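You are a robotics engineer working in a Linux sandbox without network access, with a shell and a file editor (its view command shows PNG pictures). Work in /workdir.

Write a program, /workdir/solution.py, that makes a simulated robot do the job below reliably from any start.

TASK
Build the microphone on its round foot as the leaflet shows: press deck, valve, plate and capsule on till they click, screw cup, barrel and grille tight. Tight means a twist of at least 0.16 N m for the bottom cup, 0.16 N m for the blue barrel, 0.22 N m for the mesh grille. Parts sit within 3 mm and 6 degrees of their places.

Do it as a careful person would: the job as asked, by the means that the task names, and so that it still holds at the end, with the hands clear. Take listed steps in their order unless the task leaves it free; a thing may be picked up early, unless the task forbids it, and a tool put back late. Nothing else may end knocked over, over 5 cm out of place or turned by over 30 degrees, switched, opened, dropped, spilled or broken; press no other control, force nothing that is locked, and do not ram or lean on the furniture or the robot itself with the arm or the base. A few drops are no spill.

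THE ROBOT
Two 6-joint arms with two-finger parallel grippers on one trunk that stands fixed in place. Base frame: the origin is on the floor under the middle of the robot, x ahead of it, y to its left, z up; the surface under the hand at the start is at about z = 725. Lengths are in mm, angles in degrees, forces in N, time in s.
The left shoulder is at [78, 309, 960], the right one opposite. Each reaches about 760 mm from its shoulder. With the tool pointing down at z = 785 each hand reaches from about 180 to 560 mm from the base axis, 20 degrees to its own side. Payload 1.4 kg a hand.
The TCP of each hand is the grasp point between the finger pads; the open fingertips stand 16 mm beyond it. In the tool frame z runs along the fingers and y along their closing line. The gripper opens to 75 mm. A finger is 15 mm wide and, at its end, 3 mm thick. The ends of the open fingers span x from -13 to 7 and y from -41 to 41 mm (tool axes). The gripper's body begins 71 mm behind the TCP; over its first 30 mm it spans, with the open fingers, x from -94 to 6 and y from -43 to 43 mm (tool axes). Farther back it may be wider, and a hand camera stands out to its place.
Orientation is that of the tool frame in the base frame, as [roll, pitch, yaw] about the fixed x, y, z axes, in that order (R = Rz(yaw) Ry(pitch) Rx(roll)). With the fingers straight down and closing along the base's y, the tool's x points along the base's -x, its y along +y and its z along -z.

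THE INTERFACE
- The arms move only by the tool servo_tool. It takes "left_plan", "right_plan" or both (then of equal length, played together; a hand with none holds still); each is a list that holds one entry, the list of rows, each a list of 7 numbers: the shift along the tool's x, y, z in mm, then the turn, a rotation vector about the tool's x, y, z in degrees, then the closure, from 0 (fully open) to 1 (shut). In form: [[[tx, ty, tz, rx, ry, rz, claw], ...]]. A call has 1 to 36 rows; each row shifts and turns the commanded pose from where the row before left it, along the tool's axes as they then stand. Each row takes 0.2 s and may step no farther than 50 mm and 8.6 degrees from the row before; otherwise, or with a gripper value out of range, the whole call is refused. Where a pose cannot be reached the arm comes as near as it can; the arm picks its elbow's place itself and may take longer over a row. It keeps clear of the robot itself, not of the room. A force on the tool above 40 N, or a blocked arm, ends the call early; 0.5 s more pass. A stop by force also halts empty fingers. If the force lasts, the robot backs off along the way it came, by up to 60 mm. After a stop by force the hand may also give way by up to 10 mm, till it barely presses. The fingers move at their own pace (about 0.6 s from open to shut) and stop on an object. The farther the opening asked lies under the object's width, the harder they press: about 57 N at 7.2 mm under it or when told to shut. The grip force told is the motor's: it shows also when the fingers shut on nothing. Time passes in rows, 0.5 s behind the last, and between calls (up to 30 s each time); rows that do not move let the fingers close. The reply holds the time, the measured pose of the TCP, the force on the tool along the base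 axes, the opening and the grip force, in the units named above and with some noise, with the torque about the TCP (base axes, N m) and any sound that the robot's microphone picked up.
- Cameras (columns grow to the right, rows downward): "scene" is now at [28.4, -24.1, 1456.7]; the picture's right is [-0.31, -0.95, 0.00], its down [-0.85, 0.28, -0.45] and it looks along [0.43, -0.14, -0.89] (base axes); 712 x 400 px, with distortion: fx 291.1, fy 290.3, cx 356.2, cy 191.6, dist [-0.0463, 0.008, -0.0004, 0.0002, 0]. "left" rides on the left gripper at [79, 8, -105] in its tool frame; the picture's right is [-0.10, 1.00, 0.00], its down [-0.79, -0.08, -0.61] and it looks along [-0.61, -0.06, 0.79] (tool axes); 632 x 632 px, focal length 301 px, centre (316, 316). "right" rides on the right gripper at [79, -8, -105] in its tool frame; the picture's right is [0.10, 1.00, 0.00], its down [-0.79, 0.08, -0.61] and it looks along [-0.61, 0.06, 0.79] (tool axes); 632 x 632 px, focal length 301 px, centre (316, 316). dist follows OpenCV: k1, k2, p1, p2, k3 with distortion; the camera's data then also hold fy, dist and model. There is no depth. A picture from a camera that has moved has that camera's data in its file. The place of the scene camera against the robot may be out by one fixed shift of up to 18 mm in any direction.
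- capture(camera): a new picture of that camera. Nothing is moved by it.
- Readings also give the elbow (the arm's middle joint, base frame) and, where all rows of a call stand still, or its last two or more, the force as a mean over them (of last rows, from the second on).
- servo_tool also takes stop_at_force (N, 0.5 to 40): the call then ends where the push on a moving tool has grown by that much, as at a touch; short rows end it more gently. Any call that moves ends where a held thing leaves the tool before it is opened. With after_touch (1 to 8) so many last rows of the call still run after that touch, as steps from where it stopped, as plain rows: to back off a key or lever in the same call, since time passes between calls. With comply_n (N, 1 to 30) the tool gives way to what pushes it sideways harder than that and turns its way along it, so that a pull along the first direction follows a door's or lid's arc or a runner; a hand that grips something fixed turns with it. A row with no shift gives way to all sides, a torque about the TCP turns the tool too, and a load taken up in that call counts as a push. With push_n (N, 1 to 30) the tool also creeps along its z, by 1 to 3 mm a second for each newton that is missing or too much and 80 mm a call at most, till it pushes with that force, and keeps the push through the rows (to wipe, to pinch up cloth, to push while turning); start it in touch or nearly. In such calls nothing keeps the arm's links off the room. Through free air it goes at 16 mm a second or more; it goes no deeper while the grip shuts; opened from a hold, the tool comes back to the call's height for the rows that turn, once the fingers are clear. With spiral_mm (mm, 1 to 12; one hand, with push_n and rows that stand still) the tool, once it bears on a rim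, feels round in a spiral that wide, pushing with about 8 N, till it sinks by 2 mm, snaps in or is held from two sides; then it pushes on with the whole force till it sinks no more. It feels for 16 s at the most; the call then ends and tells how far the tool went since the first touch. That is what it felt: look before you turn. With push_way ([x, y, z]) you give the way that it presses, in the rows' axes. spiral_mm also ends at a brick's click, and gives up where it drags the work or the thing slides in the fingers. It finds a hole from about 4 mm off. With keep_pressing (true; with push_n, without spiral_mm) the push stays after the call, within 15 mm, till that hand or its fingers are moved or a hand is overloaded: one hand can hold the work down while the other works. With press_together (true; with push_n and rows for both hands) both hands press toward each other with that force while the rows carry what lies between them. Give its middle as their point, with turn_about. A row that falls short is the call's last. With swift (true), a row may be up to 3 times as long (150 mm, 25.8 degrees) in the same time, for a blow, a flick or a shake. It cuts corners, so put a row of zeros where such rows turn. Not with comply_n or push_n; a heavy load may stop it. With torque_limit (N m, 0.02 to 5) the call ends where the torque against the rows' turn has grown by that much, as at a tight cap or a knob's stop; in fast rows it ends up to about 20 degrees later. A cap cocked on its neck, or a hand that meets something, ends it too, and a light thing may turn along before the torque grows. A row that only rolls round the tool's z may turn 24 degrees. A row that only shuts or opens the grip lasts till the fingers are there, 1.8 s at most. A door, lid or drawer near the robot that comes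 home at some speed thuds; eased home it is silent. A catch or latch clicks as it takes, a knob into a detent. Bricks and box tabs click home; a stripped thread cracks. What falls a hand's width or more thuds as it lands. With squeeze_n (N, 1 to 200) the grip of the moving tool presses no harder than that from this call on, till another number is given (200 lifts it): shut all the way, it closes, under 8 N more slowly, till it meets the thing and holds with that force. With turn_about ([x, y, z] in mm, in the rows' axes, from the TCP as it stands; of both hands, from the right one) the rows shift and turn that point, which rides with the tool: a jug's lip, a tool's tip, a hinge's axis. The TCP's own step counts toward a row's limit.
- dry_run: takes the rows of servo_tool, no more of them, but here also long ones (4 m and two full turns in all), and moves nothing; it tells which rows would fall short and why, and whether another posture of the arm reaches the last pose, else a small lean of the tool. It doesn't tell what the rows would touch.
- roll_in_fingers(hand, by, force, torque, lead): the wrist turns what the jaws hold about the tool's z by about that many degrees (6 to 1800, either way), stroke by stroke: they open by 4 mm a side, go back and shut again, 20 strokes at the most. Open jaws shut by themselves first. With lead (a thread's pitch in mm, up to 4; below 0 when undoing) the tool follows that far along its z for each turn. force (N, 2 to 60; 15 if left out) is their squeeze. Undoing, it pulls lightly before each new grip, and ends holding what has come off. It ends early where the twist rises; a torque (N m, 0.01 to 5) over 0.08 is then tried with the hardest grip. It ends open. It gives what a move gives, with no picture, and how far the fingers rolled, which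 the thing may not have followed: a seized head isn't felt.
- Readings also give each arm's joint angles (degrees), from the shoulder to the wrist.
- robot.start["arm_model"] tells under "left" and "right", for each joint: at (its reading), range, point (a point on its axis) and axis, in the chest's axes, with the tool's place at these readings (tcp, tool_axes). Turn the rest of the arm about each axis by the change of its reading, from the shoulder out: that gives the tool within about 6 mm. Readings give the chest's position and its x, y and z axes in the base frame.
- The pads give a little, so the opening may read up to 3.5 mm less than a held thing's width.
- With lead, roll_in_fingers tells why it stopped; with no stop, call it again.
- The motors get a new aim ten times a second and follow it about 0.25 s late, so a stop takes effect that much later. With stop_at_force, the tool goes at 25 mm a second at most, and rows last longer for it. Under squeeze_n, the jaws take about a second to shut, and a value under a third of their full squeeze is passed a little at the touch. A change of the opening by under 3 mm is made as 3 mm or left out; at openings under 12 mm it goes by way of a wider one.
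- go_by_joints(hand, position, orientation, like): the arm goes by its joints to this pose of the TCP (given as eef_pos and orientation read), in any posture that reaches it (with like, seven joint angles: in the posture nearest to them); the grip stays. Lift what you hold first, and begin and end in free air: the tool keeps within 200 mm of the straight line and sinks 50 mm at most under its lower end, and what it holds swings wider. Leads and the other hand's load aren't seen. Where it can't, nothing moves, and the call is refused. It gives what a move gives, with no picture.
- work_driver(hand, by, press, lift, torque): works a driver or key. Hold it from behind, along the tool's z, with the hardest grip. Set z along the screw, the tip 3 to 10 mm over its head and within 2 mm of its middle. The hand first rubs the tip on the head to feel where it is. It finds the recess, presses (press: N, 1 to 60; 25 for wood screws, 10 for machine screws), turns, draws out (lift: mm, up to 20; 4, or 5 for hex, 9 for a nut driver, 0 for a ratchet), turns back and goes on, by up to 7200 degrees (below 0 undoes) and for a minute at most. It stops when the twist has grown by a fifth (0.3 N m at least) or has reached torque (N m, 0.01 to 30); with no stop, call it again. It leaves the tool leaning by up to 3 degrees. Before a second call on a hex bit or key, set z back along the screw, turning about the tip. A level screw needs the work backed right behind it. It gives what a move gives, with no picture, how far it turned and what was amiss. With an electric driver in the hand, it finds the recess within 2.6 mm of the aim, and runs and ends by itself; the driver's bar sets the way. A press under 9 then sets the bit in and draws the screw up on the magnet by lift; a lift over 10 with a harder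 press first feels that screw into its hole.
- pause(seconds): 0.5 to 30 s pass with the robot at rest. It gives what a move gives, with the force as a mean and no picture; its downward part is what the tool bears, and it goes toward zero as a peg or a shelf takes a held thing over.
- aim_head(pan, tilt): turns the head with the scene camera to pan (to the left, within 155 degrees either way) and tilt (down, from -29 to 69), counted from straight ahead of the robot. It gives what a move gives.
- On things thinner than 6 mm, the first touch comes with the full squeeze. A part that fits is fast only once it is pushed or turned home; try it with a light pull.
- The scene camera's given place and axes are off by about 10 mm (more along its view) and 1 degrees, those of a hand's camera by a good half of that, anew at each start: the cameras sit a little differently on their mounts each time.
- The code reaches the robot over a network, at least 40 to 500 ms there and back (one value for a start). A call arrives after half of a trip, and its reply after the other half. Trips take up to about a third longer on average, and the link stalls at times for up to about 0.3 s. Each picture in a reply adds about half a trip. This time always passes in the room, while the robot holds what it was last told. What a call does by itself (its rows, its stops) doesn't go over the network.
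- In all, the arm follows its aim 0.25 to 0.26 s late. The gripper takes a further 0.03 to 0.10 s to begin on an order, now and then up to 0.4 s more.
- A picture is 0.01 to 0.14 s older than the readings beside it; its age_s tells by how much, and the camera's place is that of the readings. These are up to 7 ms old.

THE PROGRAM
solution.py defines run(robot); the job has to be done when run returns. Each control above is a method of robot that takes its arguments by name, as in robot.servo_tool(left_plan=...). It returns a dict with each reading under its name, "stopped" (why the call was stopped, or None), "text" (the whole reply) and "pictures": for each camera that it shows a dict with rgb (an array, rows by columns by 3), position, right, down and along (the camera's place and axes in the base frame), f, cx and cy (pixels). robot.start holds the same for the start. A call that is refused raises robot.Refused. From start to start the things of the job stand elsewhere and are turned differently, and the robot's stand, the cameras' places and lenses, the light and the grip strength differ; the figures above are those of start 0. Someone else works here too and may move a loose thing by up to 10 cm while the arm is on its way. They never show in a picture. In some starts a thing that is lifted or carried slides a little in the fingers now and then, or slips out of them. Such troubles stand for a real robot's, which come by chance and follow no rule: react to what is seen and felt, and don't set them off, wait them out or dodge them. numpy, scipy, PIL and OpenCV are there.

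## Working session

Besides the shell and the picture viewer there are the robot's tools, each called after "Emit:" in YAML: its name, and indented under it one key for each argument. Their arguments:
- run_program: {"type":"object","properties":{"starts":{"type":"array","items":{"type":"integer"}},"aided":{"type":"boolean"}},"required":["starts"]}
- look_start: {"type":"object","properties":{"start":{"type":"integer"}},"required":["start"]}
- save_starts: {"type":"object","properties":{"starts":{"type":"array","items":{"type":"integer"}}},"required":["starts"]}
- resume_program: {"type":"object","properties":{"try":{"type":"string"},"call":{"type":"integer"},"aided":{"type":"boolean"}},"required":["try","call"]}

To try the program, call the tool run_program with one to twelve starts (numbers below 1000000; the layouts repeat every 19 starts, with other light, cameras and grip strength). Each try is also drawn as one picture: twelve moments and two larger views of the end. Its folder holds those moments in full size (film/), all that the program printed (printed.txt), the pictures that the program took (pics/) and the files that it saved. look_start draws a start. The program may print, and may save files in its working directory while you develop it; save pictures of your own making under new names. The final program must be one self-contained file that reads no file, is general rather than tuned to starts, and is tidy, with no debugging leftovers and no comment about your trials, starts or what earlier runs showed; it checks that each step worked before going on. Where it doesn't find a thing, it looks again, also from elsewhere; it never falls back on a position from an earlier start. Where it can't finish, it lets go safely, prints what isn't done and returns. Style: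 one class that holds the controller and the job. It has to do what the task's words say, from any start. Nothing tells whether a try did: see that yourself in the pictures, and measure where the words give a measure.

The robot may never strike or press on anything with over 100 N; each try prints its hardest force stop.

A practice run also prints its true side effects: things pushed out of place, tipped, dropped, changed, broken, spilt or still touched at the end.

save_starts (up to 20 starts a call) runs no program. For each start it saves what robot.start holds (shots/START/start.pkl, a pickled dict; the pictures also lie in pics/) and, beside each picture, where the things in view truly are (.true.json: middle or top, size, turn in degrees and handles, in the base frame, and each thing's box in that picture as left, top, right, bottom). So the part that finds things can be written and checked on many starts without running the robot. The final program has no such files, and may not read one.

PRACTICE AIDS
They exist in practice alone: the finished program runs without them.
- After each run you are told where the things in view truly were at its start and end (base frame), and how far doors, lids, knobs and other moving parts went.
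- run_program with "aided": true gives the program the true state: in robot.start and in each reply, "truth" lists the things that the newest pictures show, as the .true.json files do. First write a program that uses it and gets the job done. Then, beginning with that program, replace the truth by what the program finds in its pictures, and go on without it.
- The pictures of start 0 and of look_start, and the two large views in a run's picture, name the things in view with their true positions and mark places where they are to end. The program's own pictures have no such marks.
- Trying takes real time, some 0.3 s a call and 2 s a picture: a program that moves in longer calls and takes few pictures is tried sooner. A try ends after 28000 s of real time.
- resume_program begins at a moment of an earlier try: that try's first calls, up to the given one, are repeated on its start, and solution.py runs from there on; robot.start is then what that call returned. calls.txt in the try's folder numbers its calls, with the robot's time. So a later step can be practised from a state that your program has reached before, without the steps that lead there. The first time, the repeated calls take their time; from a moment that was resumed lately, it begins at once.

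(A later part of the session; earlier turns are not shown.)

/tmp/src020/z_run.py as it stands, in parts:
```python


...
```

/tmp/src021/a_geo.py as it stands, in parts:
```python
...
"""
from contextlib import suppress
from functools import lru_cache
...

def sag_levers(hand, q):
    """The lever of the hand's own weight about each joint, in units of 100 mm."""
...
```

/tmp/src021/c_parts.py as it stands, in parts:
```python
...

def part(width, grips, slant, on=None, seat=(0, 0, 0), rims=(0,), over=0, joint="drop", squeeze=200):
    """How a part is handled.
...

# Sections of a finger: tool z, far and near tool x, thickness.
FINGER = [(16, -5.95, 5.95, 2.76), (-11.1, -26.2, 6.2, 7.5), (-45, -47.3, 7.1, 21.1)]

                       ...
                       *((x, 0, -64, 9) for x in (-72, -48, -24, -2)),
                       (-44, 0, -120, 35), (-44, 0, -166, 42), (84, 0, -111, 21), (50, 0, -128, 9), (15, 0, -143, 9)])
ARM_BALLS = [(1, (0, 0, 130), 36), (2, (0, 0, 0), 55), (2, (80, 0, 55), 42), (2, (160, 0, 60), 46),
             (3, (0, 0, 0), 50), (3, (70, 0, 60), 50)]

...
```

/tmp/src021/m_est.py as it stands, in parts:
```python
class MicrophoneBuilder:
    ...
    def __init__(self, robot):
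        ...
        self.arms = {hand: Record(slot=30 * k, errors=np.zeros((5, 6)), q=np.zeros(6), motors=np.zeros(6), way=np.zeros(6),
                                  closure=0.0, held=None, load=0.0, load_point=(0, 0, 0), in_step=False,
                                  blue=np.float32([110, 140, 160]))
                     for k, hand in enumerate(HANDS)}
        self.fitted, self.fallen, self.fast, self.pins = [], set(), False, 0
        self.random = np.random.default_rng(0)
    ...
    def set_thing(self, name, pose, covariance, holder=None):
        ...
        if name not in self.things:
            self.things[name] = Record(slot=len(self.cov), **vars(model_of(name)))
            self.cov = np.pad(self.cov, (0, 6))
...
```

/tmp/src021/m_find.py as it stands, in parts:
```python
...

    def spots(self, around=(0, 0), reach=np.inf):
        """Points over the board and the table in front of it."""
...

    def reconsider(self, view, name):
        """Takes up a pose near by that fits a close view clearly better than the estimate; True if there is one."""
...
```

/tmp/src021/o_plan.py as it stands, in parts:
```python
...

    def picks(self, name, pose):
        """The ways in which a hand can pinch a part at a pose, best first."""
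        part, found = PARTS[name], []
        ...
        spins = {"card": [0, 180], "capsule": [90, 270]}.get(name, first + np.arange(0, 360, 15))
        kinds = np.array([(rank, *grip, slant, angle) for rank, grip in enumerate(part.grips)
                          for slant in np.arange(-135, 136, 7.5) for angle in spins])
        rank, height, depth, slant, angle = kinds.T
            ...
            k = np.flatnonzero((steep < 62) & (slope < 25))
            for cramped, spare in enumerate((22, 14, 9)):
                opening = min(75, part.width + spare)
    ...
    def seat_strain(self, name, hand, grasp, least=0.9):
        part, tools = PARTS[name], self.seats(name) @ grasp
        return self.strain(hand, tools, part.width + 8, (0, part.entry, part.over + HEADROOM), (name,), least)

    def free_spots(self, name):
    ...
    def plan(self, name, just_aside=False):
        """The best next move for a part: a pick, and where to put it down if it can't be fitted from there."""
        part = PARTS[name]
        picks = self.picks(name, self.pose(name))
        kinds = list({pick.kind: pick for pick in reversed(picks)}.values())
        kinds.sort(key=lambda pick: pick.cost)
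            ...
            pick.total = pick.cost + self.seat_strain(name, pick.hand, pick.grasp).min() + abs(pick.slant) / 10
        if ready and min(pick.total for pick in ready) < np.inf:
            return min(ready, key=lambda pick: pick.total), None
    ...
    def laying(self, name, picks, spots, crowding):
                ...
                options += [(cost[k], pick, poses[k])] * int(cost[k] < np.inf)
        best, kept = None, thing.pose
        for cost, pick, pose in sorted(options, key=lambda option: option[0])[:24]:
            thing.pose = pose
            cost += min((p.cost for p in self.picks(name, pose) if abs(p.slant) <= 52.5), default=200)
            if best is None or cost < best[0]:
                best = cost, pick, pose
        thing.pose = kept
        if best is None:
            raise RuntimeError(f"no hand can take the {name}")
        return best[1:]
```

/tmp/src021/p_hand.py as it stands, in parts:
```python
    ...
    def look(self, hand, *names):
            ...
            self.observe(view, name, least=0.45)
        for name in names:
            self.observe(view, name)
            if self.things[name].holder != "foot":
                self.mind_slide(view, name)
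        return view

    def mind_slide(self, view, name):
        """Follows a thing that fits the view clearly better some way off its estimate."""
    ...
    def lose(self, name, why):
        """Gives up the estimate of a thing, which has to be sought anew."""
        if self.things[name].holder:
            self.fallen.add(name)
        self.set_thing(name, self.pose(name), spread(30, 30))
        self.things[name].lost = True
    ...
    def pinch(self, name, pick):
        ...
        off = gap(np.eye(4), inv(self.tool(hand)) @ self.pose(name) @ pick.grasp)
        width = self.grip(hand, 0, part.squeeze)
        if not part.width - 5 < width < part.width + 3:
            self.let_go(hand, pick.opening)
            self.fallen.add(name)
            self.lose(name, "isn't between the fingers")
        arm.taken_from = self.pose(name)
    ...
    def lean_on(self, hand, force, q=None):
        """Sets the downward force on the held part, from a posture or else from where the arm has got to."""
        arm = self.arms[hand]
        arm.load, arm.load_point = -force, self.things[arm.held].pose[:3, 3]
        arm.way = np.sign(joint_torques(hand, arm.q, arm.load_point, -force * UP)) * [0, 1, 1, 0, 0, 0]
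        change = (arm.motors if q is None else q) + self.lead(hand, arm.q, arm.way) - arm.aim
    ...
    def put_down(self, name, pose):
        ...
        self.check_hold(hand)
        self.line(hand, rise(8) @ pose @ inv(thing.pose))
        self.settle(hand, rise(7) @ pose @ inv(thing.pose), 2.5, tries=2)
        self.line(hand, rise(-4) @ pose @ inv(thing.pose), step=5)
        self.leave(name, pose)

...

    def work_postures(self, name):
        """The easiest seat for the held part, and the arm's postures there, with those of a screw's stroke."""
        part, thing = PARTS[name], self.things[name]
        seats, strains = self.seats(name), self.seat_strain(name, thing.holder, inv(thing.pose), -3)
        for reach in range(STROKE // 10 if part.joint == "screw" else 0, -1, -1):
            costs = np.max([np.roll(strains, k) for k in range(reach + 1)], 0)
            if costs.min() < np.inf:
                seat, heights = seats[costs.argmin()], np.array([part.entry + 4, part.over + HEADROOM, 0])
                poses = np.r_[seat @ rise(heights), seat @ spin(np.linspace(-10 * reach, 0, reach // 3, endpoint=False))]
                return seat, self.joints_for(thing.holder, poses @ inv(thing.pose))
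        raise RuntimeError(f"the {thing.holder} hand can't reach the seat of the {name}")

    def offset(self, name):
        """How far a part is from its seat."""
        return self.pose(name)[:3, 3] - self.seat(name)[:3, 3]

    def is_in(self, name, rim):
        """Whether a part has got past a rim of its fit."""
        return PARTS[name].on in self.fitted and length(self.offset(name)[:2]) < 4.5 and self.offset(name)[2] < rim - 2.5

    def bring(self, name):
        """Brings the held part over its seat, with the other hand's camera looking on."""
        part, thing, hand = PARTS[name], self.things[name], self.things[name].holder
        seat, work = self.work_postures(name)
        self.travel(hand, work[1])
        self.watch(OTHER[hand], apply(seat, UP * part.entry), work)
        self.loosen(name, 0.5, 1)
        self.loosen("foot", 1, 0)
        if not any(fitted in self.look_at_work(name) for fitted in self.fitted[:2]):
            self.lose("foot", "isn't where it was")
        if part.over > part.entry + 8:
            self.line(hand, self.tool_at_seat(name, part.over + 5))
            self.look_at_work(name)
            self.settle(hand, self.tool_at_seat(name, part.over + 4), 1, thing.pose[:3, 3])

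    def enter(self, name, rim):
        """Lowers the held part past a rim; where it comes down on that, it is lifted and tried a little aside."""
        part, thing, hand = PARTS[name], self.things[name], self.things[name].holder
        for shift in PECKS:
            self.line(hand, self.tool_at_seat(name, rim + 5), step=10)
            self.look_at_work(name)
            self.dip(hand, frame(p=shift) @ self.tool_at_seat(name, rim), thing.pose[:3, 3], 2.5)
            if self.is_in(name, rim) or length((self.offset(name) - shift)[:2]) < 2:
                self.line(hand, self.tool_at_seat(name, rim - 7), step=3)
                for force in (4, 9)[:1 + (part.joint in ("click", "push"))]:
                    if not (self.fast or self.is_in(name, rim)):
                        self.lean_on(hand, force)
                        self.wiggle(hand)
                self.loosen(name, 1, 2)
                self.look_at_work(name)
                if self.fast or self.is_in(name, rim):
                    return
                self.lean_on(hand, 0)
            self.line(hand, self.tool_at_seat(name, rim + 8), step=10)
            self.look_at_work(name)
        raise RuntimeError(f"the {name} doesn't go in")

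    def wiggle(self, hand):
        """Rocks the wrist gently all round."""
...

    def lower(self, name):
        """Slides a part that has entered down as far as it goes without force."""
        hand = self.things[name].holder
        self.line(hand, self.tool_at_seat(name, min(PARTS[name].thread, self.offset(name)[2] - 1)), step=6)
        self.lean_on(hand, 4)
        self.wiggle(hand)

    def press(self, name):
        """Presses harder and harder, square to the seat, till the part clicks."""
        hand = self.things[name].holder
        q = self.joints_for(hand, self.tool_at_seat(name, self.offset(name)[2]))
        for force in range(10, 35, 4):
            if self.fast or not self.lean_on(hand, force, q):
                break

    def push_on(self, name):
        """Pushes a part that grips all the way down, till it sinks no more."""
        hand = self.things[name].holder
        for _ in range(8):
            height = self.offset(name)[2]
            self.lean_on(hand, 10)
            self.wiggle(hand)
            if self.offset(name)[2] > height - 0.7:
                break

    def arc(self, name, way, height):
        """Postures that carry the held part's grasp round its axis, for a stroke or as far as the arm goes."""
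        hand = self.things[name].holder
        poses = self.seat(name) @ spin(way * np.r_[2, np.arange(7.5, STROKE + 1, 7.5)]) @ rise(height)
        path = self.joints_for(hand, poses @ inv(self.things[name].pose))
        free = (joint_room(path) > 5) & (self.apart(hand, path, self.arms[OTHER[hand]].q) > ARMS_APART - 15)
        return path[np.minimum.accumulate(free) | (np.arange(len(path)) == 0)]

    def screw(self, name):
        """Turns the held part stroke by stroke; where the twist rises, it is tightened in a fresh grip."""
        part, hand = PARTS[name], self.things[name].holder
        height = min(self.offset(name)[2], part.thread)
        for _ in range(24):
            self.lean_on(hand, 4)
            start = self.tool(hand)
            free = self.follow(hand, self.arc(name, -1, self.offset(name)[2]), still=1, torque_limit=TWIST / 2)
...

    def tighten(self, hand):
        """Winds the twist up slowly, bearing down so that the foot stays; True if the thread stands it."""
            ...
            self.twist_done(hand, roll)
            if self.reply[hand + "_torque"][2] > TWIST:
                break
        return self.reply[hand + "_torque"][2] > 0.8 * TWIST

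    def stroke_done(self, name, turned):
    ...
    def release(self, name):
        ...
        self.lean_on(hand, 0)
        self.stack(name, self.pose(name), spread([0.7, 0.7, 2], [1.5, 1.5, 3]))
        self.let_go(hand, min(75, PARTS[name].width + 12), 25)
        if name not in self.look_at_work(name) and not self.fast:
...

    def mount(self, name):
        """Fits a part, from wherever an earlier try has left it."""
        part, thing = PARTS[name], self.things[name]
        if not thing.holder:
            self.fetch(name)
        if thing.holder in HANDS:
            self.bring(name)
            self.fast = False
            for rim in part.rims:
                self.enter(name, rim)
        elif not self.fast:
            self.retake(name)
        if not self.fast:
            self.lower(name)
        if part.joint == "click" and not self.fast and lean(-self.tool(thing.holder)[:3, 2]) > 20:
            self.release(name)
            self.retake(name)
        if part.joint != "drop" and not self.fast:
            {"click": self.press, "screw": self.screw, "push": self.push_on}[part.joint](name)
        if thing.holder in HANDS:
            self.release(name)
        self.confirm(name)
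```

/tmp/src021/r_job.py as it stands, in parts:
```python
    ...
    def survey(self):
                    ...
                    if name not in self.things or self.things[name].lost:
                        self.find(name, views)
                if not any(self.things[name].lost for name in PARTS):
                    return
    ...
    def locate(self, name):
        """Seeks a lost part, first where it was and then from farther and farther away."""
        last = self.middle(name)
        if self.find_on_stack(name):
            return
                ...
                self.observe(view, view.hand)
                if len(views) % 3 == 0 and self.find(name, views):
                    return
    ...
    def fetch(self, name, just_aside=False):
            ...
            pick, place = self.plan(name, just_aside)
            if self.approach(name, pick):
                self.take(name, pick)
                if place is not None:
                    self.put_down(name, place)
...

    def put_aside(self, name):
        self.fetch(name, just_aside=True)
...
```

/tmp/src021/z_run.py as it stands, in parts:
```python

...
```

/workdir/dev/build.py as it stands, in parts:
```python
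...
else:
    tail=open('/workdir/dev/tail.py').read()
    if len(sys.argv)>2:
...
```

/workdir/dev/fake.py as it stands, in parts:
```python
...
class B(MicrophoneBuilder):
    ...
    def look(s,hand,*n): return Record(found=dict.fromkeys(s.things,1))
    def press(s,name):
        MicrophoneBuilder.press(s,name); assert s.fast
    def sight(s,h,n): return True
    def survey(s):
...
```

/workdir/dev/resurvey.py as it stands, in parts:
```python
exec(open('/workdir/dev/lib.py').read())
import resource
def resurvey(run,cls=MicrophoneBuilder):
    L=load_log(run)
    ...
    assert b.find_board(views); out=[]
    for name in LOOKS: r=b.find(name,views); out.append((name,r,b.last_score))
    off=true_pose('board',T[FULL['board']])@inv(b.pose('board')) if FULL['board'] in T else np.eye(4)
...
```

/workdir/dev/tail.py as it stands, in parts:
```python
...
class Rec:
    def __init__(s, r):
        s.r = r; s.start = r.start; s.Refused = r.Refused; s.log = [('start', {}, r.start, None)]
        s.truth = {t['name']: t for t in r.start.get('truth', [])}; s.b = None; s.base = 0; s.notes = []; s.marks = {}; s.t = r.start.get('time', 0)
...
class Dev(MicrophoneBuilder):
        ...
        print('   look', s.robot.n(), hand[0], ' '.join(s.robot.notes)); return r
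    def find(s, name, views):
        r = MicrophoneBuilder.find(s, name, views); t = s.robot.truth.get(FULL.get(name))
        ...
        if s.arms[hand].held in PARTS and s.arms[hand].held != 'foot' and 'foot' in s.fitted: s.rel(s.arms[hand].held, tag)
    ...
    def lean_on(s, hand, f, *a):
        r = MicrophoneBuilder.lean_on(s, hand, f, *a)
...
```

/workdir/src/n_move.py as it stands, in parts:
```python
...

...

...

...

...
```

```bash
cd /workdir; cat > /tmp/e1.py <<'E'
import sys; sys.path.insert(0,'/workdir/dev')
from ed import *
# ---- 1, 2: command in step
between('n_move.py','    def send(self','    def lead(self','''    def send(self, hand, aims, still=0, **options):
        """Leads the commanded pose through joint aims; False if the robot stopped or fell short."""
        arm = self.arms[hand]
        track = [forward(hand, arm.aim)]
        for pose in (forward(hand, aim) for aim in aims):
            step = gap(track[-1], pose)
            n = int(max(length(step[:3]) / 49.5, length(step[3:]) / RAD / 8.5)) + 1
            track += list(blend(track[-1], pose, np.arange(1, n + 1) / n))
        track += track[-1:] * still
        rows = [[*(gap(a, b).reshape(2, 3) @ a[:3, :3] / [[1], [RAD]]).ravel().tolist(), arm.closure]
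                for a, b in zip(track, track[1:])]
        arm.aim = aims[-1] if len(aims) else arm.aim
        for k in range(0, len(rows), 36):
            self.read(self.robot.servo_tool(**{hand + "_plan": [rows[k:k + 36]]}, **options))
            short = re.search(r"out of reach\\D*(\\d+)", self.reply["text"])
            if self.reply["stopped"] or short:
                arm.aim = arm.motors if self.reply["stopped"] else inverse(hand, track[k + int(short[1])], np.inf)
                arm.way, self.in_step = np.zeros(6), None
            self.mind_grip(hand)
            if self.reply["stopped"] or short:
                return False
        return True

    def mind_grip(self, hand):
        """Reads from the opening whether a held part has shifted or is gone."""
        arm = self.arms[hand]
        if arm.held and arm.width < 0.5 * arm.held_width - 0.2:
            name, arm.held, arm.load = arm.held, None, 0
            self.lose(name, "has slipped out of the fingers")
        if arm.held and arm.closure == 1 and abs(arm.width - arm.held_width) > 3:
            arm.held_width = arm.width
            self.loosen(arm.held, 10, 10)

    def get_in_step(self, hand):
        """Sets the commanded pose outright, in free air: rows only change it, and either arm's halt resets it."""
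        if self.in_step == hand:
            return
        arm = self.arms[hand]
        aim = arm.q + self.lead(hand, arm.q, np.zeros(6))
        T = forward(hand, aim)
        angles = Rotation.from_matrix(T[:3, :3]).as_euler("xyz", degrees=True)
        with suppress(self.robot.Refused):
            self.read(self.robot.go_by_joints(hand=hand, position=T[:3, 3].tolist(), orientation=angles.tolist(),
                                              like=self.reply[hand + "_joint angles"]))
            arm.aim, arm.way, self.in_step = aim, np.zeros(6), hand

''')
sub('a_geo.py','from contextlib import suppress','import re\nfrom contextlib import suppress')
sub('n_move.py','''            self.follow(other, paced(other, self.route(other, REST[other], self.arms[other].width), 45))''',
'''            self.get_in_step(other)
            self.follow(other, paced(other, self.route(other, REST[other], self.arms[other].width), 45))''')
sub('n_move.py','''            if not arm.in_step:
                self.get_in_step(hand)
            path = self.route(hand, goal, max(arm.width, opening or 0))
            self.make_way(hand, path)
''','''            path = self.route(hand, goal, max(arm.width, opening or 0))
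            self.make_way(hand, path)
            self.get_in_step(hand)
''')
sub('m_est.py','load_point=(0, 0, 0), in_step=False,\n                                  blue=np.float32([110, 140, 160]))','load_point=(0, 0, 0), blue=np.float32([110, 140, 160]))')
sub('m_est.py','self.fitted, self.fallen, self.fast, self.pins = [], set(), False, 0','self.fitted, self.handled, self.fast, self.pins, self.in_step = [], set(), False, 0, None')
sub('m_find.py','self.fallen','self.handled')
sub('p_hand.py','''        if self.things[name].holder:
            self.fallen.add(name)
''','')
sub('p_hand.py','''        width = self.grip(hand, 0, part.squeeze)
        if not part.width - 5 < width < part.width + 3:
            self.let_go(hand, pick.opening)
            self.fallen.add(name)
''','''        self.handled.add(name)
        width = self.grip(hand, (part.width - part.give) * (part.give > 0), part.squeeze)
        if not part.width - part.give - 5 < width < part.width + 3:
            self.let_go(hand, pick.opening)
''')
# ---- parts
between('c_parts.py','def part(width','# Sections of a finger','''def part(width, grips, slant, on=None, seat=(0, 0, 0), rims=(0,), over=0, joint="drop", push=0, top=None,
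         squeeze=200, give=0):
    """How a part is handled.

    grips: height on its axis and tool z of the pinch, best first. slant: the most that the tool may stand
    off its axis. seat: its place in the frame of the part that it goes on. rims, over: how far above the
    seat it has to get past a rim, and is clear of the work. push: the force that takes it home. top: where
    fingertips press on it, and their opening. give: how far a soft part is squeezed."""
    return Record(**locals(), entry=rims[0], thread=4.6 * (joint == "screw"))


PARTS = {
    "foot": part(25.2, [(37.6, 3)], 50),
    "cup": part(47, [(12, 8), (13, 10.5)], 0, "foot", (0, 0, 40.4), [8.6], 9, "screw"),
    "transformer": part(27.8, [(17, 11), (19, 11), (12, 8)], 40, "cup", (0, 0, 18), [10], 10),
    "deck": part(38.8, [(10.5, 10.5), (11.5, 11.5)], 25, "cup", (0, 0, 28), [12], 12, "click", 26, (0, -6.3, 22, 11)),
    "valve": part(17.8, [(30.5, 7), (28.5, 10), (28.5, 11.7), (35, 9), (22, 9), (16, 9)], 70, "deck", (0, -6.3, 17), [6], 13,
                  "click", 16, (0, 0, 42, 4), squeeze=40),
    "card": part(1.6, [(54, 8)], 20, "deck", (0, 10, 15.5), [13.8], 46),
    "barrel": part(47, [(76, 2), (66, 2), (54, 2)], 0, "cup", (0, 0, 18), [39.3, 25.3], 86, "screw"),
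    "plate": part(38.8, [(12.5, 12.5), (11.5, 11.5)], 15, "barrel", (0, 0, 102.4), [5.6], 6, "click", 24, (0, 0, 14.5, 14)),
    "capsule": part(29.8, [(25, 7), (25, 11.5), (25, 13.5)], 90, "plate", (0, 0, 14.5), [8.5], 9, "click", 21, (0, 0, 39.9, 0)),
    "ring": part(49.8, [(5.5, 12), (7, 12.5), (8, 13)], 25, "barrel", (0, 0, 90.5), [26.4], 67),
    "grille": part(47, [(30, 3), (40, 3)], 0, "barrel", (0, 0, 99.5), [17.4], 58, "screw"),
    "windscreen": part(60, [(30, 3), (38, 6)], 20, "grille", (0, 0, 21), [36], 45, "push", 8, (0, 0, 54, 10), give=8),
}

''')
sub('c_parts.py','(3, (0, 0, 0), 50), (3, (70, 0, 60), 50)]','(3, (0, 0, 0), 57), (3, (70, 0, 60), 58)]')
sub('c_parts.py','(-44, 0, -120, 35), (-44, 0, -166, 42)','(-44, 0, -120, 39), (-44, 0, -166, 48)')
sub('c_parts.py','FINGER = [','FINGERTIP = np.array([0, 0, 16.0])\nFINGER = [')
sub('a_geo.py','def sag_levers','''def wrist_bend(hand, q, point, force):
    """How many degrees the wrist gives when the tool bears down with a force at a point."""
    return np.abs(joint_torques(hand, q, point, force * UP) / STIFFNESS)[..., 3:].max(-1)


def sag_levers''')
sub('o_plan.py','''        return self.strain(hand, tools, part.width + 8, (0, part.entry, part.over + HEADROOM), (name,), least)
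''','''        bend = np.nan_to_num(wrist_bend(hand, self.joints_for(hand, tools), inv(grasp)[:3, 3], part.push))
        return (self.strain(hand, tools, part.width + 8, (0, part.entry, part.over + HEADROOM), (name,), least)
                + (bend - 9).clip(0) * (3 if name == "valve" else 0.7))
''')
sub('o_plan.py','enumerate((22, 14, 9))','enumerate((22, 14, 9, 6))')
# ---- lean, put down
sub('p_hand.py','''        """Sets the downward force on the held part, from a posture or else from where the arm has got to."""
        arm = self.arms[hand]
        arm.load, arm.load_point = -force, self.things[arm.held].pose[:3, 3]
''','''        """Sets the downward force of the held part or fingertips, from a posture or else from where the arm is."""
        arm = self.arms[hand]
        arm.load, arm.load_point = -force, self.things[arm.held].pose[:3, 3] if arm.held else FINGERTIP
''')
sub('p_hand.py','''        self.line(hand, rise(8) @ pose @ inv(thing.pose))
        self.settle(hand, rise(7) @ pose @ inv(thing.pose), 2.5, tries=2)
        self.line(hand, rise(-4) @ pose @ inv(thing.pose), step=5)
''','''        if self.line(hand, rise(8) @ pose @ inv(thing.pose), step=8, stop_at_force=20):
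            self.settle(hand, rise(7) @ pose @ inv(thing.pose), 2.5, tries=2)
            self.line(hand, rise(-4) @ pose @ inv(thing.pose), step=5)
''')
between('p_hand.py','    def work_postures','    def offset','''    def work_postures(self, name):
        """The easiest seat for the held part, and the arm's postures over it, on it, pressing and turning."""
        part, hand, grasp = PARTS[name], self.things[name].holder, inv(self.things[name].pose)
        seats, strains = self.seats(name), self.seat_strain(name, hand, grasp, -3)
        for reach in range(STROKE // 10 if part.joint == "screw" else 0, -1, -1):
            costs = np.max([np.roll(strains, k) for k in range(reach + 1)], 0)
            if costs.min() < np.inf:
                seat = seats[costs.argmin()]
                q = self.joints_for(hand, seat @ rise(np.array([part.entry + 4, part.over + HEADROOM, 0])) @ grasp)
                on = self.joints_for(hand, seats[strains < np.inf][::2] @ grasp) if reach else q[2:]
                pressing = on + joint_torques(hand, on, inv(grasp)[:3, 3], -max(part.push + 2, 14) * UP) / STIFFNESS
                return seat, np.r_[q, on, pressing]
        raise RuntimeError(f"the {hand} hand can't reach the seat of the {name}")

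''')
between('p_hand.py','    def is_in','    def wiggle','''    def is_in(self, name, rim):
        """Whether a part has got past a rim of its fit; the valve stands safely only once it has clicked."""
        if name == "valve" or PARTS[name].on not in self.fitted:
            return self.fast
        return length(self.offset(name)[:2]) < 4.5 and self.offset(name)[2] < rim - 2.5

    def bring(self, name):
        """Brings the held part over its seat, with the other hand's camera looking on."""
        part, thing, hand = PARTS[name], self.things[name], self.things[name].holder
        seat, work = self.work_postures(name)
        self.travel(hand, work[1])
        self.watch(OTHER[hand], apply(seat, UP * part.entry), work)
        self.get_in_step(hand)
        self.loosen(name, 0.5, 1)
        self.loosen("foot", 1, 0)
        found = self.look_at_work(name)
        if not any(fitted in found for fitted in self.fitted[:2]):
            self.lose("foot", "isn't where it was")
        if name not in found and not self.check_hold(hand):
            raise RuntimeError(f"the {name} doesn't lie right in the fingers")
        if part.over > part.entry + 8:
            self.line(hand, self.tool_at_seat(name, part.over + 5))
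            self.look_at_work(name)
            self.settle(hand, self.tool_at_seat(name, part.over + 4), 1, thing.pose[:3, 3])

    def enter(self, name, rim):
        """Lowers the held part past a rim; where it comes down on that, it is lifted and tried a little aside."""
        part, thing, hand = PARTS[name], self.things[name], self.things[name].holder
        forces, depth = ((4, 9, 13, 17, 20), -2) if name == "valve" else ((4, 9)[:1 + (part.push > 0)], rim - 2.5)
        for shift in PECKS:
            self.line(hand, self.tool_at_seat(name, rim + 5), step=10)
            self.look_at_work(name)
            self.dip(hand, frame(p=shift) @ self.tool_at_seat(name, rim), thing.pose[:3, 3], 2.5)
            if self.is_in(name, rim) or length((self.offset(name) - shift)[:2]) < 2:
                self.line(hand, self.tool_at_seat(name, rim - 7), step=3)
                for force in forces:
                    if not self.fast and self.offset(name)[2] > depth and self.can_bear(hand, force):
                        self.lean_on(hand, force)
                        self.wiggle(hand)
                self.loosen(name, 1, 2)
                self.look_at_work(name)
                if self.fast or self.is_in(name, rim):
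                    return
                self.lean_on(hand, 0)
            self.line(hand, self.tool_at_seat(name, rim + 8), step=10)
            self.look_at_work(name)
        raise RuntimeError(f"the {name} doesn't go in")

    def can_bear(self, hand, force):
        """Whether the wrist can press with a force; where it gives too far, it counts as blocked."""
        arm = self.arms[hand]
        return wrist_bend(hand, arm.q, self.things[arm.held].pose[:3, 3] if arm.held else FINGERTIP, force) < 14.5

''')
between('p_hand.py','    def lower(self','    def tighten','''    def lower(self, name):
        """Slides a part that has entered down as far as it goes without force; the card's guides don't centre it."""
        thing, hand = self.things[name], self.things[name].holder
        if name == "card":
            self.line(hand, self.tool_at_seat(name, 4), step=6)
            self.look_at_work(name)
            self.dip(hand, self.tool_at_seat(name, 0), thing.pose[:3, 3], 1.5)
        else:
            self.line(hand, self.tool_at_seat(name, min(PARTS[name].thread, self.offset(name)[2] - 1)), step=6)
            self.lean_on(hand, 4)
            self.wiggle(hand)

    def press(self, hand, name, grasp, most):
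        """Presses harder and harder, square to the seat, till the part clicks or the force is the most."""
        for force in range(10, most + 1, 4):
            square = self.seat(name) @ grasp
            q = self.joints_for(hand, rise(self.tool(hand)[2, 3] - square[2, 3]) @ square)
            if self.fast or not (self.can_bear(hand, force) and self.lean_on(hand, force, q)):
                break

    def press_on_top(self, name):
        """Presses a part that lies loose in its fit home with the fingertips."""
        *point, opening = PARTS[name].top
        grasps = frame(p=point) @ spin(np.arange(0, 360, 15)) @ frame(DOWN) @ frame(p=-FINGERTIP)

        def top():
            return self.seat(name) @ rise(max(self.offset(name)[2], 0))
        costs = np.array([self.strain(hand, top() @ grasps, opening, (4, 12, 25), (name,) * (name != "deck")) for hand in HANDS])
        if costs.min() == np.inf:
            raise RuntimeError(f"no hand gets over the {name}")
        hand, grasp = HANDS[costs.min(1).argmin()], grasps[costs.min(0).argmin()]
        self.travel(OTHER[hand], REST[OTHER[hand]], 75)
        self.travel(hand, self.joints_for(hand, rise(25) @ top() @ grasp), opening)
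        self.look(hand, *self.fitted, name)
        self.line(hand, rise(7) @ top() @ grasp, step=10)
        self.look(hand, *self.fitted, name)
        self.dip(hand, top() @ grasp, FINGERTIP, 2.5)
        self.press(hand, name, grasp, PARTS[name].push + 10)
        self.lean_on(hand, 0)
        self.line(hand, rise(25) @ self.tool(hand))
        self.stack(name, top(), spread([0.7, 0.7, PARTS[name].entry / 3], [1.5, 1.5, 3]))
        self.grip(hand, 75)
        self.look(hand, *self.fitted, name)

    def arc(self, name, way, height):
        """Postures that carry the held part's grasp round its axis, for a stroke or as far as the arm goes."""
        hand = self.things[name].holder
        poses = self.seat(name) @ spin(way * np.r_[2, np.arange(7.5, STROKE + 1, 7.5)]) @ rise(height)
        path = self.joints_for(hand, poses @ inv(self.things[name].pose))
        free = ((joint_room(path) > 5) & (self.clearance(hand, path, 60, self.fitted) > -3)
                & (self.apart(hand, path, self.arms[OTHER[hand]].q) > ARMS_APART - 20))
        return path[np.minimum.accumulate(np.r_[True, free[1:]])]

    def screw(self, name):
        """Turns the held part stroke by stroke; where the twist rises, it is tightened in a fresh grip."""
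        part, hand = PARTS[name], self.things[name].holder
        height, limit = min(self.offset(name)[2], part.thread), 0.33
        for _ in range(30):
            self.lean_on(hand, 9)
            start = self.tool(hand)
            free = self.follow(hand, self.arc(name, -1, self.offset(name)[2]), still=1, torque_limit=limit)
            turned = (heading((inv(start) @ self.tool(hand))[:3, 0]) + 90) % 360 - 90
            self.stroke_done(name, turned)
            height = max(height - PITCH * turned / 360, 0)
            self.lean_on(hand, 0)
            if self.offset(name)[2] > part.thread + 4:
                raise RuntimeError(f"the {name} isn't down on its thread")
            self.grip(hand, part.width + 12)
            if not free:
                self.get_in_step(hand)
                self.loosen("foot", 2, 0)
                self.look_at_work()
            back = self.arc(name, 1, height)[:None if free or height > 1 else 4]
            self.follow(hand, back, still=2)
            self.settle(hand, self.tool(hand, back[-1]), 1.2, tries=3)
            self.grip(hand, 0)
            if not free:
                self.fast, limit = self.tighten(hand), min(limit + 0.04, TWIST)
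                if self.fast:
                    return

''')
sub('p_hand.py','''            if self.reply[hand + "_torque"][2] > TWIST:
                break
        return self.reply[hand + "_torque"][2] > 0.8 * TWIST
''','''            twist = self.reply[hand + "_torque"][2]
            if twist > TWIST or roll >= 5 and twist < TWIST / 3:
                break
        return twist > 0.75 * TWIST
''')
sub('p_hand.py','''        self.stack(name, self.pose(name), spread([0.7, 0.7, 2], [1.5, 1.5, 3]))
''','''        rest = self.seat(name) @ rise(max(self.offset(name)[2], 0))
        self.stack(name, rest, spread([2.5 if name == "card" else 0.7, 0.7, 2], [1.5, 1.5, 3]))
''')
between('p_hand.py','    def mount(self',None,'''    def mount(self, name):
        """Fits a part, from wherever an earlier try has left it."""
        part, thing = PARTS[name], self.things[name]
        if not thing.holder:
            self.fetch(name)
        if thing.holder in HANDS:
            self.bring(name)
            self.fast = False
            for rim in part.rims:
                self.enter(name, rim)
        elif not (self.fast or part.top):
            self.retake(name)
        if thing.holder in HANDS:
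            if not self.fast:
                self.lower(name)
            if part.joint == "click":
                self.press(thing.holder, name, inv(thing.pose), 26)
            if part.joint == "screw":
                self.screw(name)
            self.release(name)
        if part.top and not self.fast:
            self.press_on_top(name)
        self.confirm(name)
''')
# ---- deck yaw
sub('p_hand.py','''        for name in names:
            self.observe(view, name)
            if self.things[name].holder != "foot":
                self.mind_slide(view, name)
''','''        for name in names:
            self.observe(view, name)
            if self.things[name].holder != "foot":
                self.mind_slide(view, name)
            elif name == "deck" and name not in self.fitted and lean(eye - self.middle(name)) < 55:
                self.check_guides(view)
''')
open('/workdir/src/m_find.py','a').write('''
    def check_guides(self, view):
        """Turns the estimate of the deck to where a view from above shows its guides, if that is clearly elsewhere."""
        seen, blockers, scores = inv(self.camera(view)) @ self.pose("deck"), self.blockers(view, "deck"), []
        for pose in seen @ spin(np.arange(0, 360, 6)):
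            points, directions, weights = visible_edges(view, SHAPES["deck"], pose, blockers)
            normals = edge_normals(apply(pose, points), directions @ pose[:3, :3].T)
            weights = weights * (points[:, 2] > 15.6)
            scores.append(map_scores(view, project(view, apply(pose, points)), normals, 1) @ weights / (weights.sum() + 10))
            if scores[0] > 0.15:
                return
        if max(scores) > max(0.15, 2 * scores[0]):
            self.stack("deck", self.pose("deck") @ spin(6 * np.argmax(scores)), spread([0.7, 0.7, 1], [1.5, 1.5, 3]))
            self.observe(view, "deck")
''')
E
python /tmp/e1.py; tail -c 200 src/m_est.py; head -c 100 src/m_find.py; tail -c 100 src/p_hand.py; head -c 100 src/n_move.py
```

```text
 2)
            self.shift_state(-step)
            self.cov = prior.copy()
            step = self.correct(np.eye(len(step)), weighted @ rows, weighted @ (offsets + rows @ step))
        return True

    def cover(self, view, shape, pose):
        """Leaves what a shape covers in a view out of sear      if part.top and not self.fast:
            self.press_on_top(name)
        self.confirm(name)
    # ------------------------------------------------------------ keeping clear

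    def balls(self
```

```bash
cd /workdir; cat > /tmp/e2.py <<'E'
import sys; sys.path.insert(0,'/workdir/dev')
from ed import *
between('m_find.py','    def spots(self','    def reconsider','''    def spots(self, around=(0, 0), reach=np.inf, spared=0):
        """Points over the board and the table in front of it, within a reach of a place but not right at it."""
        x, y = self.pose("board")[:2, 3]
        spots = np.mgrid[196:x + 140:6, y - 375:y + 376:6, TABLE_Z + 23:TABLE_Z + 24].reshape(3, -1).T
        spots = spots[shape_distance(SURROUNDINGS[1:], spots, 20) > 12]
        distances = length(spots[:, :2] - around[:2])
        return spots[(distances < reach + distances.min()) & (distances >= spared)]

    def find(self, name, views, spots):
        """Searches the views for a thing; True if the best guess is good enough."""
        found = self.likeliest(name, views, spots)
        if name in self.fitted:
            found.pose[:3, :3] = self.pose(name)[:3, :3]
        self.set_thing(name, found.pose, found.doubt)
        self.last_score = found.score
        near = sorted(views, key=lambda view: length(self.middle(name) - self.camera(view)[:3, 3]))[:6]
        seen = any([self.observe(self.revisit(view), name) for view in near])
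        self.things[name].lost = found.score < (0.15 if seen else 0.25)
        return not self.things[name].lost

''')
sub('r_job.py','                        self.find(name, views)\n','                        self.find(name, views, self.spots())\n')
sub('r_job.py','''        """Seeks a lost part, first where it was and then from farther and farther away."""
        last = self.middle(name)
''','''        """Seeks a lost part from farther and farther away; a place that has misled before is left out at first."""
        last = self.middle(name)
        misled = any(length(last - place) < 25 for place in self.things[name].missed_at)
        self.things[name].missed_at.append(last)
''')
sub('r_job.py','if len(views) % 3 == 0 and self.find(name, views):','if len(views) % 3 == 0 and self.find(name, views, self.spots(last, spared=45 * (misled and not scatter))):')
sub('m_est.py','Record(slot=len(self.cov), **vars(model_of(name)))','Record(slot=len(self.cov), missed_at=[], **vars(model_of(name)))')
sub('o_plan.py','''        """The best next move for a part: a pick, and where to put it down if it can't be fitted from there."""
        part = PARTS[name]
        picks = self.picks(name, self.pose(name))
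''','''        """The best next move for a part: a pick, if any, and where to put it down if it can't be fitted from there."""
        part = PARTS[name]
        picks = self.picks(name, self.pose(name))
''')
sub('o_plan.py','''        if best is None:
            raise RuntimeError(f"no hand can take the {name}")
        return best[1:]
''','''        return best[1:]
''')
sub('o_plan.py','best, kept = None, thing.pose','best, kept = (np.inf, None, None), thing.pose')
sub('o_plan.py','if best is None or cost < best[0]:','if cost < best[0]:')
sub('r_job.py','''            if self.approach(name, pick):
                self.take(name, pick)
''','''            if pick is None:
                self.make_room(name, just_aside)
            elif self.approach(name, pick):
                self.take(name, pick)
''')
sub('r_job.py','''    def put_aside(self''','''    def make_room(self, name, just_aside):
        """Puts a neighbour aside that keeps the hands from a part; where there is none, the part is sought anew."""
        loose = [other for other in PARTS if other not in (name, "foot", "card", *self.fitted) and not self.things[other].lost]
        for other in sorted(loose, key=lambda other: length(self.middle(other) - self.middle(name)))[:3 * (not just_aside)]:
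            self.things[other].lost = True
            helps = self.plan(name)[0]
            self.things[other].lost = False
            if helps:
                return self.put_aside(other)
        self.lose(name, "lies where no hand can take it")

    def put_aside(self''')
# dev
sub('/workdir/dev/tail.py','''    def find(s, name, views):
        r = MicrophoneBuilder.find(s, name, views);''','''    def find_board(s, views):
        import fcntl
        while not getattr(s.robot, '_lock', None):
            for k in range(3):
                f = open(f'/tmp/survey{k}.lock', 'w')
                try: fcntl.flock(f, fcntl.LOCK_EX | (fcntl.LOCK_NB if k < 2 or __import__('random').random() < 0 else 0)); s.robot._lock = f; break
                except OSError: f.close()
        return MicrophoneBuilder.find_board(s, views)
    def find(s, name, views, spots):
        r = MicrophoneBuilder.find(s, name, views, spots);''')
sub('/workdir/dev/tail.py',"def survey(s): MicrophoneBuilder.survey(s); s.mark('surveyed')","def survey(s):\n        try: MicrophoneBuilder.survey(s)\n        finally: __import__('ctypes').CDLL('libc.so.6').malloc_trim(0); s.robot._lock and s.robot._lock.close()\n        s.mark('surveyed')")
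sub('/workdir/dev/tail.py',"s.r = r; s.start = r.start;","s._lock = None; s.r = r; s.start = r.start;")
sub('/workdir/dev/tail.py',"p, to = MicrophoneBuilder.plan(s, name, *a, **k); X = s.pose(name) @ p.grasp\n","p, to = MicrophoneBuilder.plan(s, name, *a, **k)\n        if p is None: print('   plan', name, 'NONE'); return p, to\n        X = s.pose(name) @ p.grasp\n")
sub('/workdir/dev/tail.py',"    def dip(s, hand, *a):","""    def press_on_top(s, name): print('   top press', name); MicrophoneBuilder.press_on_top(s, name); s.rel(name, 'topped'); s.tr(name, 'foot')
    def check_guides(s, view):
        p = s.pose('deck'); MicrophoneBuilder.check_guides(s, view); print('   guides turned %.0f' % heading((inv(p) @ s.pose('deck'))[:3, 0]))
    def dip(s, hand, *a):""")
sub('/workdir/dev/tail.py',"        if f > 5: s.held(f'lean {f}', hand)\n","        if f > 9 and s.arms[hand].held: s.held(f'lean {f}', hand)\n        elif f > 9: print('   lean', f, r, s.tool(hand)[:3, 3], s.arms[hand].force, s.reply[hand + '_torque'])\n")
sub('/workdir/dev/resurvey.py','b.find(name,views)','b.find(name,views,b.spots())')
sub('/workdir/dev/fake.py','''    def press(s,name):
        MicrophoneBuilder.press(s,name); assert s.fast
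''','''    def press(s,hand,name,grasp,most):
        MicrophoneBuilder.press(s,hand,name,grasp,most)
        if most==26 and name!='valve' or name=='windscreen': s.fast=False
    def release(s,name):
        MicrophoneBuilder.release(s,name)
        if PARTS[name].top: s.fast=False
    def press_on_top(s,name):
        MicrophoneBuilder.press_on_top(s,name); s.txt.append('T'); s.fast=name!='windscreen'
''')
E
python /tmp/e2.py; cat > /tmp/p2.py <<'E'
exec(open('/tmp/p1.py').read().split("if __name__")[0])
for run in sorted(glob.glob('/workdir/runs/02[01]_*/marks.pkl')):
    run=run.split('/')[-2]; M=pickle.load(open(f'/workdir/runs/{run}/marks.pkl','rb'))
    if 'foot' not in M: continue
    b,T=from_mark(run,'foot')
    if b.things['valve'].lost: continue
    for n in ('cup','transformer','deck'):
        b.stack(n,b.place_of(n),spread(1,1)); b.fitted.append(n)
    t=time.process_time(); p,to=b.plan('valve'); P=b.pose('valve')
    if p is None: print(run,'NONE',b.middle('valve'),T[FULL['valve']]['centre']); continue
    st=b.seat_strain('valve',p.hand,p.grasp); k=st.argmin(); q=b.joints_for(p.hand,b.seats('valve')[k]@p.grasp)
    print(run,'tilt %.0f'%lean(P[:3,2]),'stand %.0f'%length(b.middle('stand')-b.middle('valve')),p.hand,int(p.kind[1]),p.slant,p.opening,'cost %.0f'%p.cost,'fit' if to is None else 'LAY','bend16 %.1f'%wrist_bend(p.hand,q,inv(p.grasp)[:3,3],16),q.round(),'%.1fs'%(time.process_time()-t),flush=True)
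E
OMP_NUM_THREADS=1 python /tmp/p2.py & (OMP_NUM_THREADS=1 python dev/fake.py 0 3 2>&1 | tail); wait
```

```text
020_start38 tilt 91 stand 154 right 2 -45.0 39.8 cost 44 fit bend16 11.8 [26. 48.  0. 67. 40. 55.] 1.2s
020_start41 tilt 88 stand 39 left 1 90.0 39.8 cost 23 LAY bend16 11.1 [ -29.   50.   54. -107.  -74.   -2.] 37.8s
020_start42 tilt 86 stand 113 left 1 90.0 39.8 cost 26 LAY bend16 nan [nan nan nan nan nan nan] 32.0s
020_start50 tilt 1 stand 24 left 0 0.0 39.8 cost 19 fit bend16 3.1 [-55.  40.  -9.  57.  -1.  -1.] 2.9s
021_start58 tilt 94 stand 201 left 1 67.5 39.8 cost 43 fit bend16 10.2 [-37.  23.  44. -20. -59.  47.] 0.9s
021_start59 tilt 92 stand 76 left 2 -67.5 31.8 cost 53 fit bend16 15.8 [-29.  53.   8.  48. -70. -74.] 1.4s
021_start64 tilt 88 stand 33 left 5 90.0 23.8 cost 57 LAY bend16 nan [nan nan nan nan nan nan] 16.9s
021_start67 tilt 92 stand 98 left 2 67.5 23.8 cost 54 fit bend16 11.3 [-37.  16.  56. -30. -57.  41.] 1.8s
021_start68 tilt 88 stand 65 left 1 90.0 39.8 cost 25 LAY bend16 18.2 [ -75.   47.   63. -111.   46.   -1.] 44.6s
021_start70 tilt 89 stand 200 left 1 -90.0 39.8 cost 41 LAY bend16 12.4 [ -33.   72.   39. -115.  -70.  176.] 32.4s
The microphone is built.
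0 caps:r98_ cup:l0 (112) tran:l15 deck:l0 T valv:l98_ valv:l-68 T card:l8 barr:l68^ barr:l0 (150) plat:r0 T caps:r-75 T ring:r8 gril:r-45^ gril:r0 (150) wind:r15 T | sim 909.7 calls 472 cpu 113
The microphone is built.
3 plat:l-30^ cup:l0 (67) tran:l15 deck:l0 T valv:l-38 T card:l0 barr:l-105_ barr:l-60^ barr:l0 (150) plat:l0 T caps:l90 T ring:r8 gril:r0 (150) wind:r15 T | sim 833.7 calls 444 cpu 85
021_start71 tilt 88 stand 136 left 1 105.0 39.8 cost 30 LAY bend16 11.7 [ -83.   71.   41. -148.   64.   31.] 22.3s
021_start72 tilt 89 stand 154 left 1 112.5 39.8 cost 30 LAY bend16 nan [nan nan nan nan nan nan] 36.3s
021_start73 tilt 89 stand 121 left 2 -90.0 31.8 cost 53 LAY bend16 17.1 [ -37.   74.   48. -123.  -51.  178.] 34.1s
021_start74 NONE [ 417.37 -411.94  735.19] [399.0, 89.0, 746.0]
```

```bash
cd /workdir; cat > /tmp/e3.py <<'E'
import sys; sys.path.insert(0,'/workdir/dev')
from ed import *
sub('o_plan.py','''    def picks(self, name, pose):
        """The ways in which a hand can pinch a part at a pose, best first."""''','''    def picks(self, name, pose, easy=False):
        """The ways in which a hand can pinch a part at a pose, best first; easy ones have room and little slant."""''')
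sub('o_plan.py','enumerate(part.grips)\n                          for slant in np.arange(-135, 136, 7.5) for angle in spins])',
 'enumerate(part.grips[:3] if easy else part.grips)\n                          for slant in np.arange(-135, 136, 7.5) if abs(slant) < 55 or not easy for angle in spins])')
sub('o_plan.py','enumerate((22, 14, 9, 6))','enumerate((22,) if easy else (22, 14, 9, 6))')
sub('o_plan.py','for p in self.picks(name, pose) if abs(p.slant) <= 52.5), default=200)','for p in self.picks(name, pose, easy=True)), default=200)')
sub('o_plan.py','''        return (self.strain(hand, tools, part.width + 8, (0, part.entry, part.over + HEADROOM), (name,), least)
                + (bend - 9).clip(0) * (3 if name == "valve" else 0.7))
''','''        weak = 0.7 * (bend - 9).clip(0) if name != "valve" else 3 * (bend - 9).clip(0) + 200 * (bend > 13)
        return weak + self.strain(hand, tools, part.width + 8, (0, part.entry, part.over + HEADROOM), (name,), least)
''')
sub('o_plan.py','if ready and min(pick.total for pick in ready) < np.inf:','if ready and min(pick.total for pick in ready) < 200:')
E
python /tmp/e3.py; cat >> /tmp/p2.py <<'E'
    if to is not None:
        b.things['valve'].pose=to; p,to=b.plan('valve')
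        st=b.seat_strain('valve',p.hand,p.grasp); k=st.argmin(); q=b.joints_for(p.hand,b.seats('valve')[k]@p.grasp)
        print('    then',p.hand,int(p.kind[1]),p.slant,p.opening,'cost %.0f'%p.cost,'fit' if to is None else 'LAY','bend16 %.1f'%wrist_bend(p.hand,q,inv(p.grasp)[:3,3],16),q.round())
E
OMP_NUM_THREADS=1 python /tmp/p2.py & (OMP_NUM_THREADS=1 python dev/fake.py 7 12 2>&1 | tail); wait
```

```text
020_start38 tilt 91 stand 154 right 2 -45.0 39.8 cost 44 fit bend16 11.8 [26. 48.  0. 67. 40. 55.] 1.1s
020_start41 tilt 88 stand 39 left 1 90.0 39.8 cost 23 LAY bend16 11.1 [ -29.   50.   54. -107.  -74.   -2.] 2.7s
    then left 1 67.5 39.8 cost 27 fit bend16 9.7 [-35.  20.  49. -18. -60.  46.]
020_start42 tilt 86 stand 113 left 1 90.0 39.8 cost 26 LAY bend16 nan [nan nan nan nan nan nan] 2.5s
    then left 1 67.5 39.8 cost 28 fit bend16 9.7 [-36.  24.  42. -15. -59.  44.]
020_start50 tilt 1 stand 24 left 0 0.0 39.8 cost 19 fit bend16 3.1 [-55.  40.  -9.  57.  -1.  -1.] 2.9s
021_start58 tilt 94 stand 201 left 1 67.5 39.8 cost 43 fit bend16 10.2 [-37.  23.  44. -20. -59.  47.] 0.8s
021_start59 tilt 92 stand 76 left 2 -82.5 39.8 cost 34 LAY bend16 10.3 [-29.  81. -29. 108. -75. -24.] 4.0s
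    then left 2 52.5 39.8 cost 29 fit bend16 9.3 [-42.  17.  41.  -4. -43.  38.]
021_start64 tilt 88 stand 33 left 5 90.0 23.8 cost 57 LAY bend16 nan [nan nan nan nan nan nan] 1.7s
    then left 2 67.5 39.8 cost 27 fit bend16 9.9 [-38.  21.  45. -16. -60.  54.]
021_start67 tilt 92 stand 98 left 2 67.5 23.8 cost 54 fit bend16 11.3 [-37.  16.  56. -30. -57.  41.] 1.6s
021_start68 tilt 88 stand 65 left 1 90.0 39.8 cost 25 LAY bend16 18.2 [ -75.   47.   63. -111.   46.   -1.] 2.8s
    then left 1 67.5 39.8 cost 27 fit bend16 10.1 [-37.  25.  38. -10. -62.  52.]
021_start70 tilt 89 stand 200 left 1 -90.0 39.8 cost 41 LAY bend16 12.4 [ -33.   72.   39. -115.  -70.  176.] 2.1s
    then left 2 -60.0 39.8 cost 29 fit bend16 12.4 [-33.  63. -19.  79. -52. -53.]
021_start71 tilt 88 stand 136 left 1 105.0 39.8 cost 30 LAY bend16 11.7 [ -83.   71.   41. -148.   64.   31.] 1.5s
    then left 1 -60.0 39.8 cost 31 fit bend16 12.7 [-34.  62. -16.  77. -55. -50.]
021_start72 tilt 89 stand 154 left 1 112.5 39.8 cost 30 LAY bend16 nan [nan nan nan nan nan nan] 1.8s
    then left 1 -67.5 39.8 cost 29 fit bend16 12.9 [-31.  63. -12.  74. -63. -54.]
021_start73 tilt 89 stand 121 left 2 -90.0 31.8 cost 53 LAY bend16 17.1 [ -37.   74.   48. -123.  -51.  178.] 3.2s
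    then left 1 67.5 39.8 cost 26 fit bend16 10.2 [-37.  25.  40. -11. -61.  49.]
021_start74 NONE [ 417.37 -411.94  735.19] [399.0, 89.0, 746.0]
The microphone is built.
7 caps:r-98_ cup:l0 (60) tran:l0 deck:l22 T valv:l-90_ valv:l68 T card:l0 barr:l-60^ barr:l0 (150) plat:l15 T caps:r-75 T ring:r8 gril:r-82_ gril:r-38^ gril:r0 (150) wind:r15 T | sim 887.4 calls 463 cpu 69
The microphone is built.
12 cup:l0 (112) tran:l30^ tran:l0 deck:l0 T valv:l0 T card:l8 barr:l-75^ barr:l0 (150) plat:r0 T caps:r-82 T ring:r22 gril:r-90_ gril:r52^ gril:r0 (150) wind:r15 T | sim 875.1 calls 463 cpu 66
```

```bash
cd /workdir; sed -i "s/skip = .*/skip = ('transformer', 'valve', 'card') if no in (77, 81, 85) else ()/" /tmp/j_mix.py; sed -i 's/^MAXTIME = .*/MAXTIME = 1800/' dev/tail.py; python dev/build.py /tmp/j_mix.py; python -m pyflakes solution.py 2>/dev/null | head; free -m; du -sh runs; df -h /workdir | tail -1
```

```text
built 2195 lines
               total        used        free      shared  buff/cache   available
Mem:            3984         380        3282          13         557        3604
Swap:              0           0           0
5.4G	runs
/dev/vda        252G  8.7G   73G  11% /
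```

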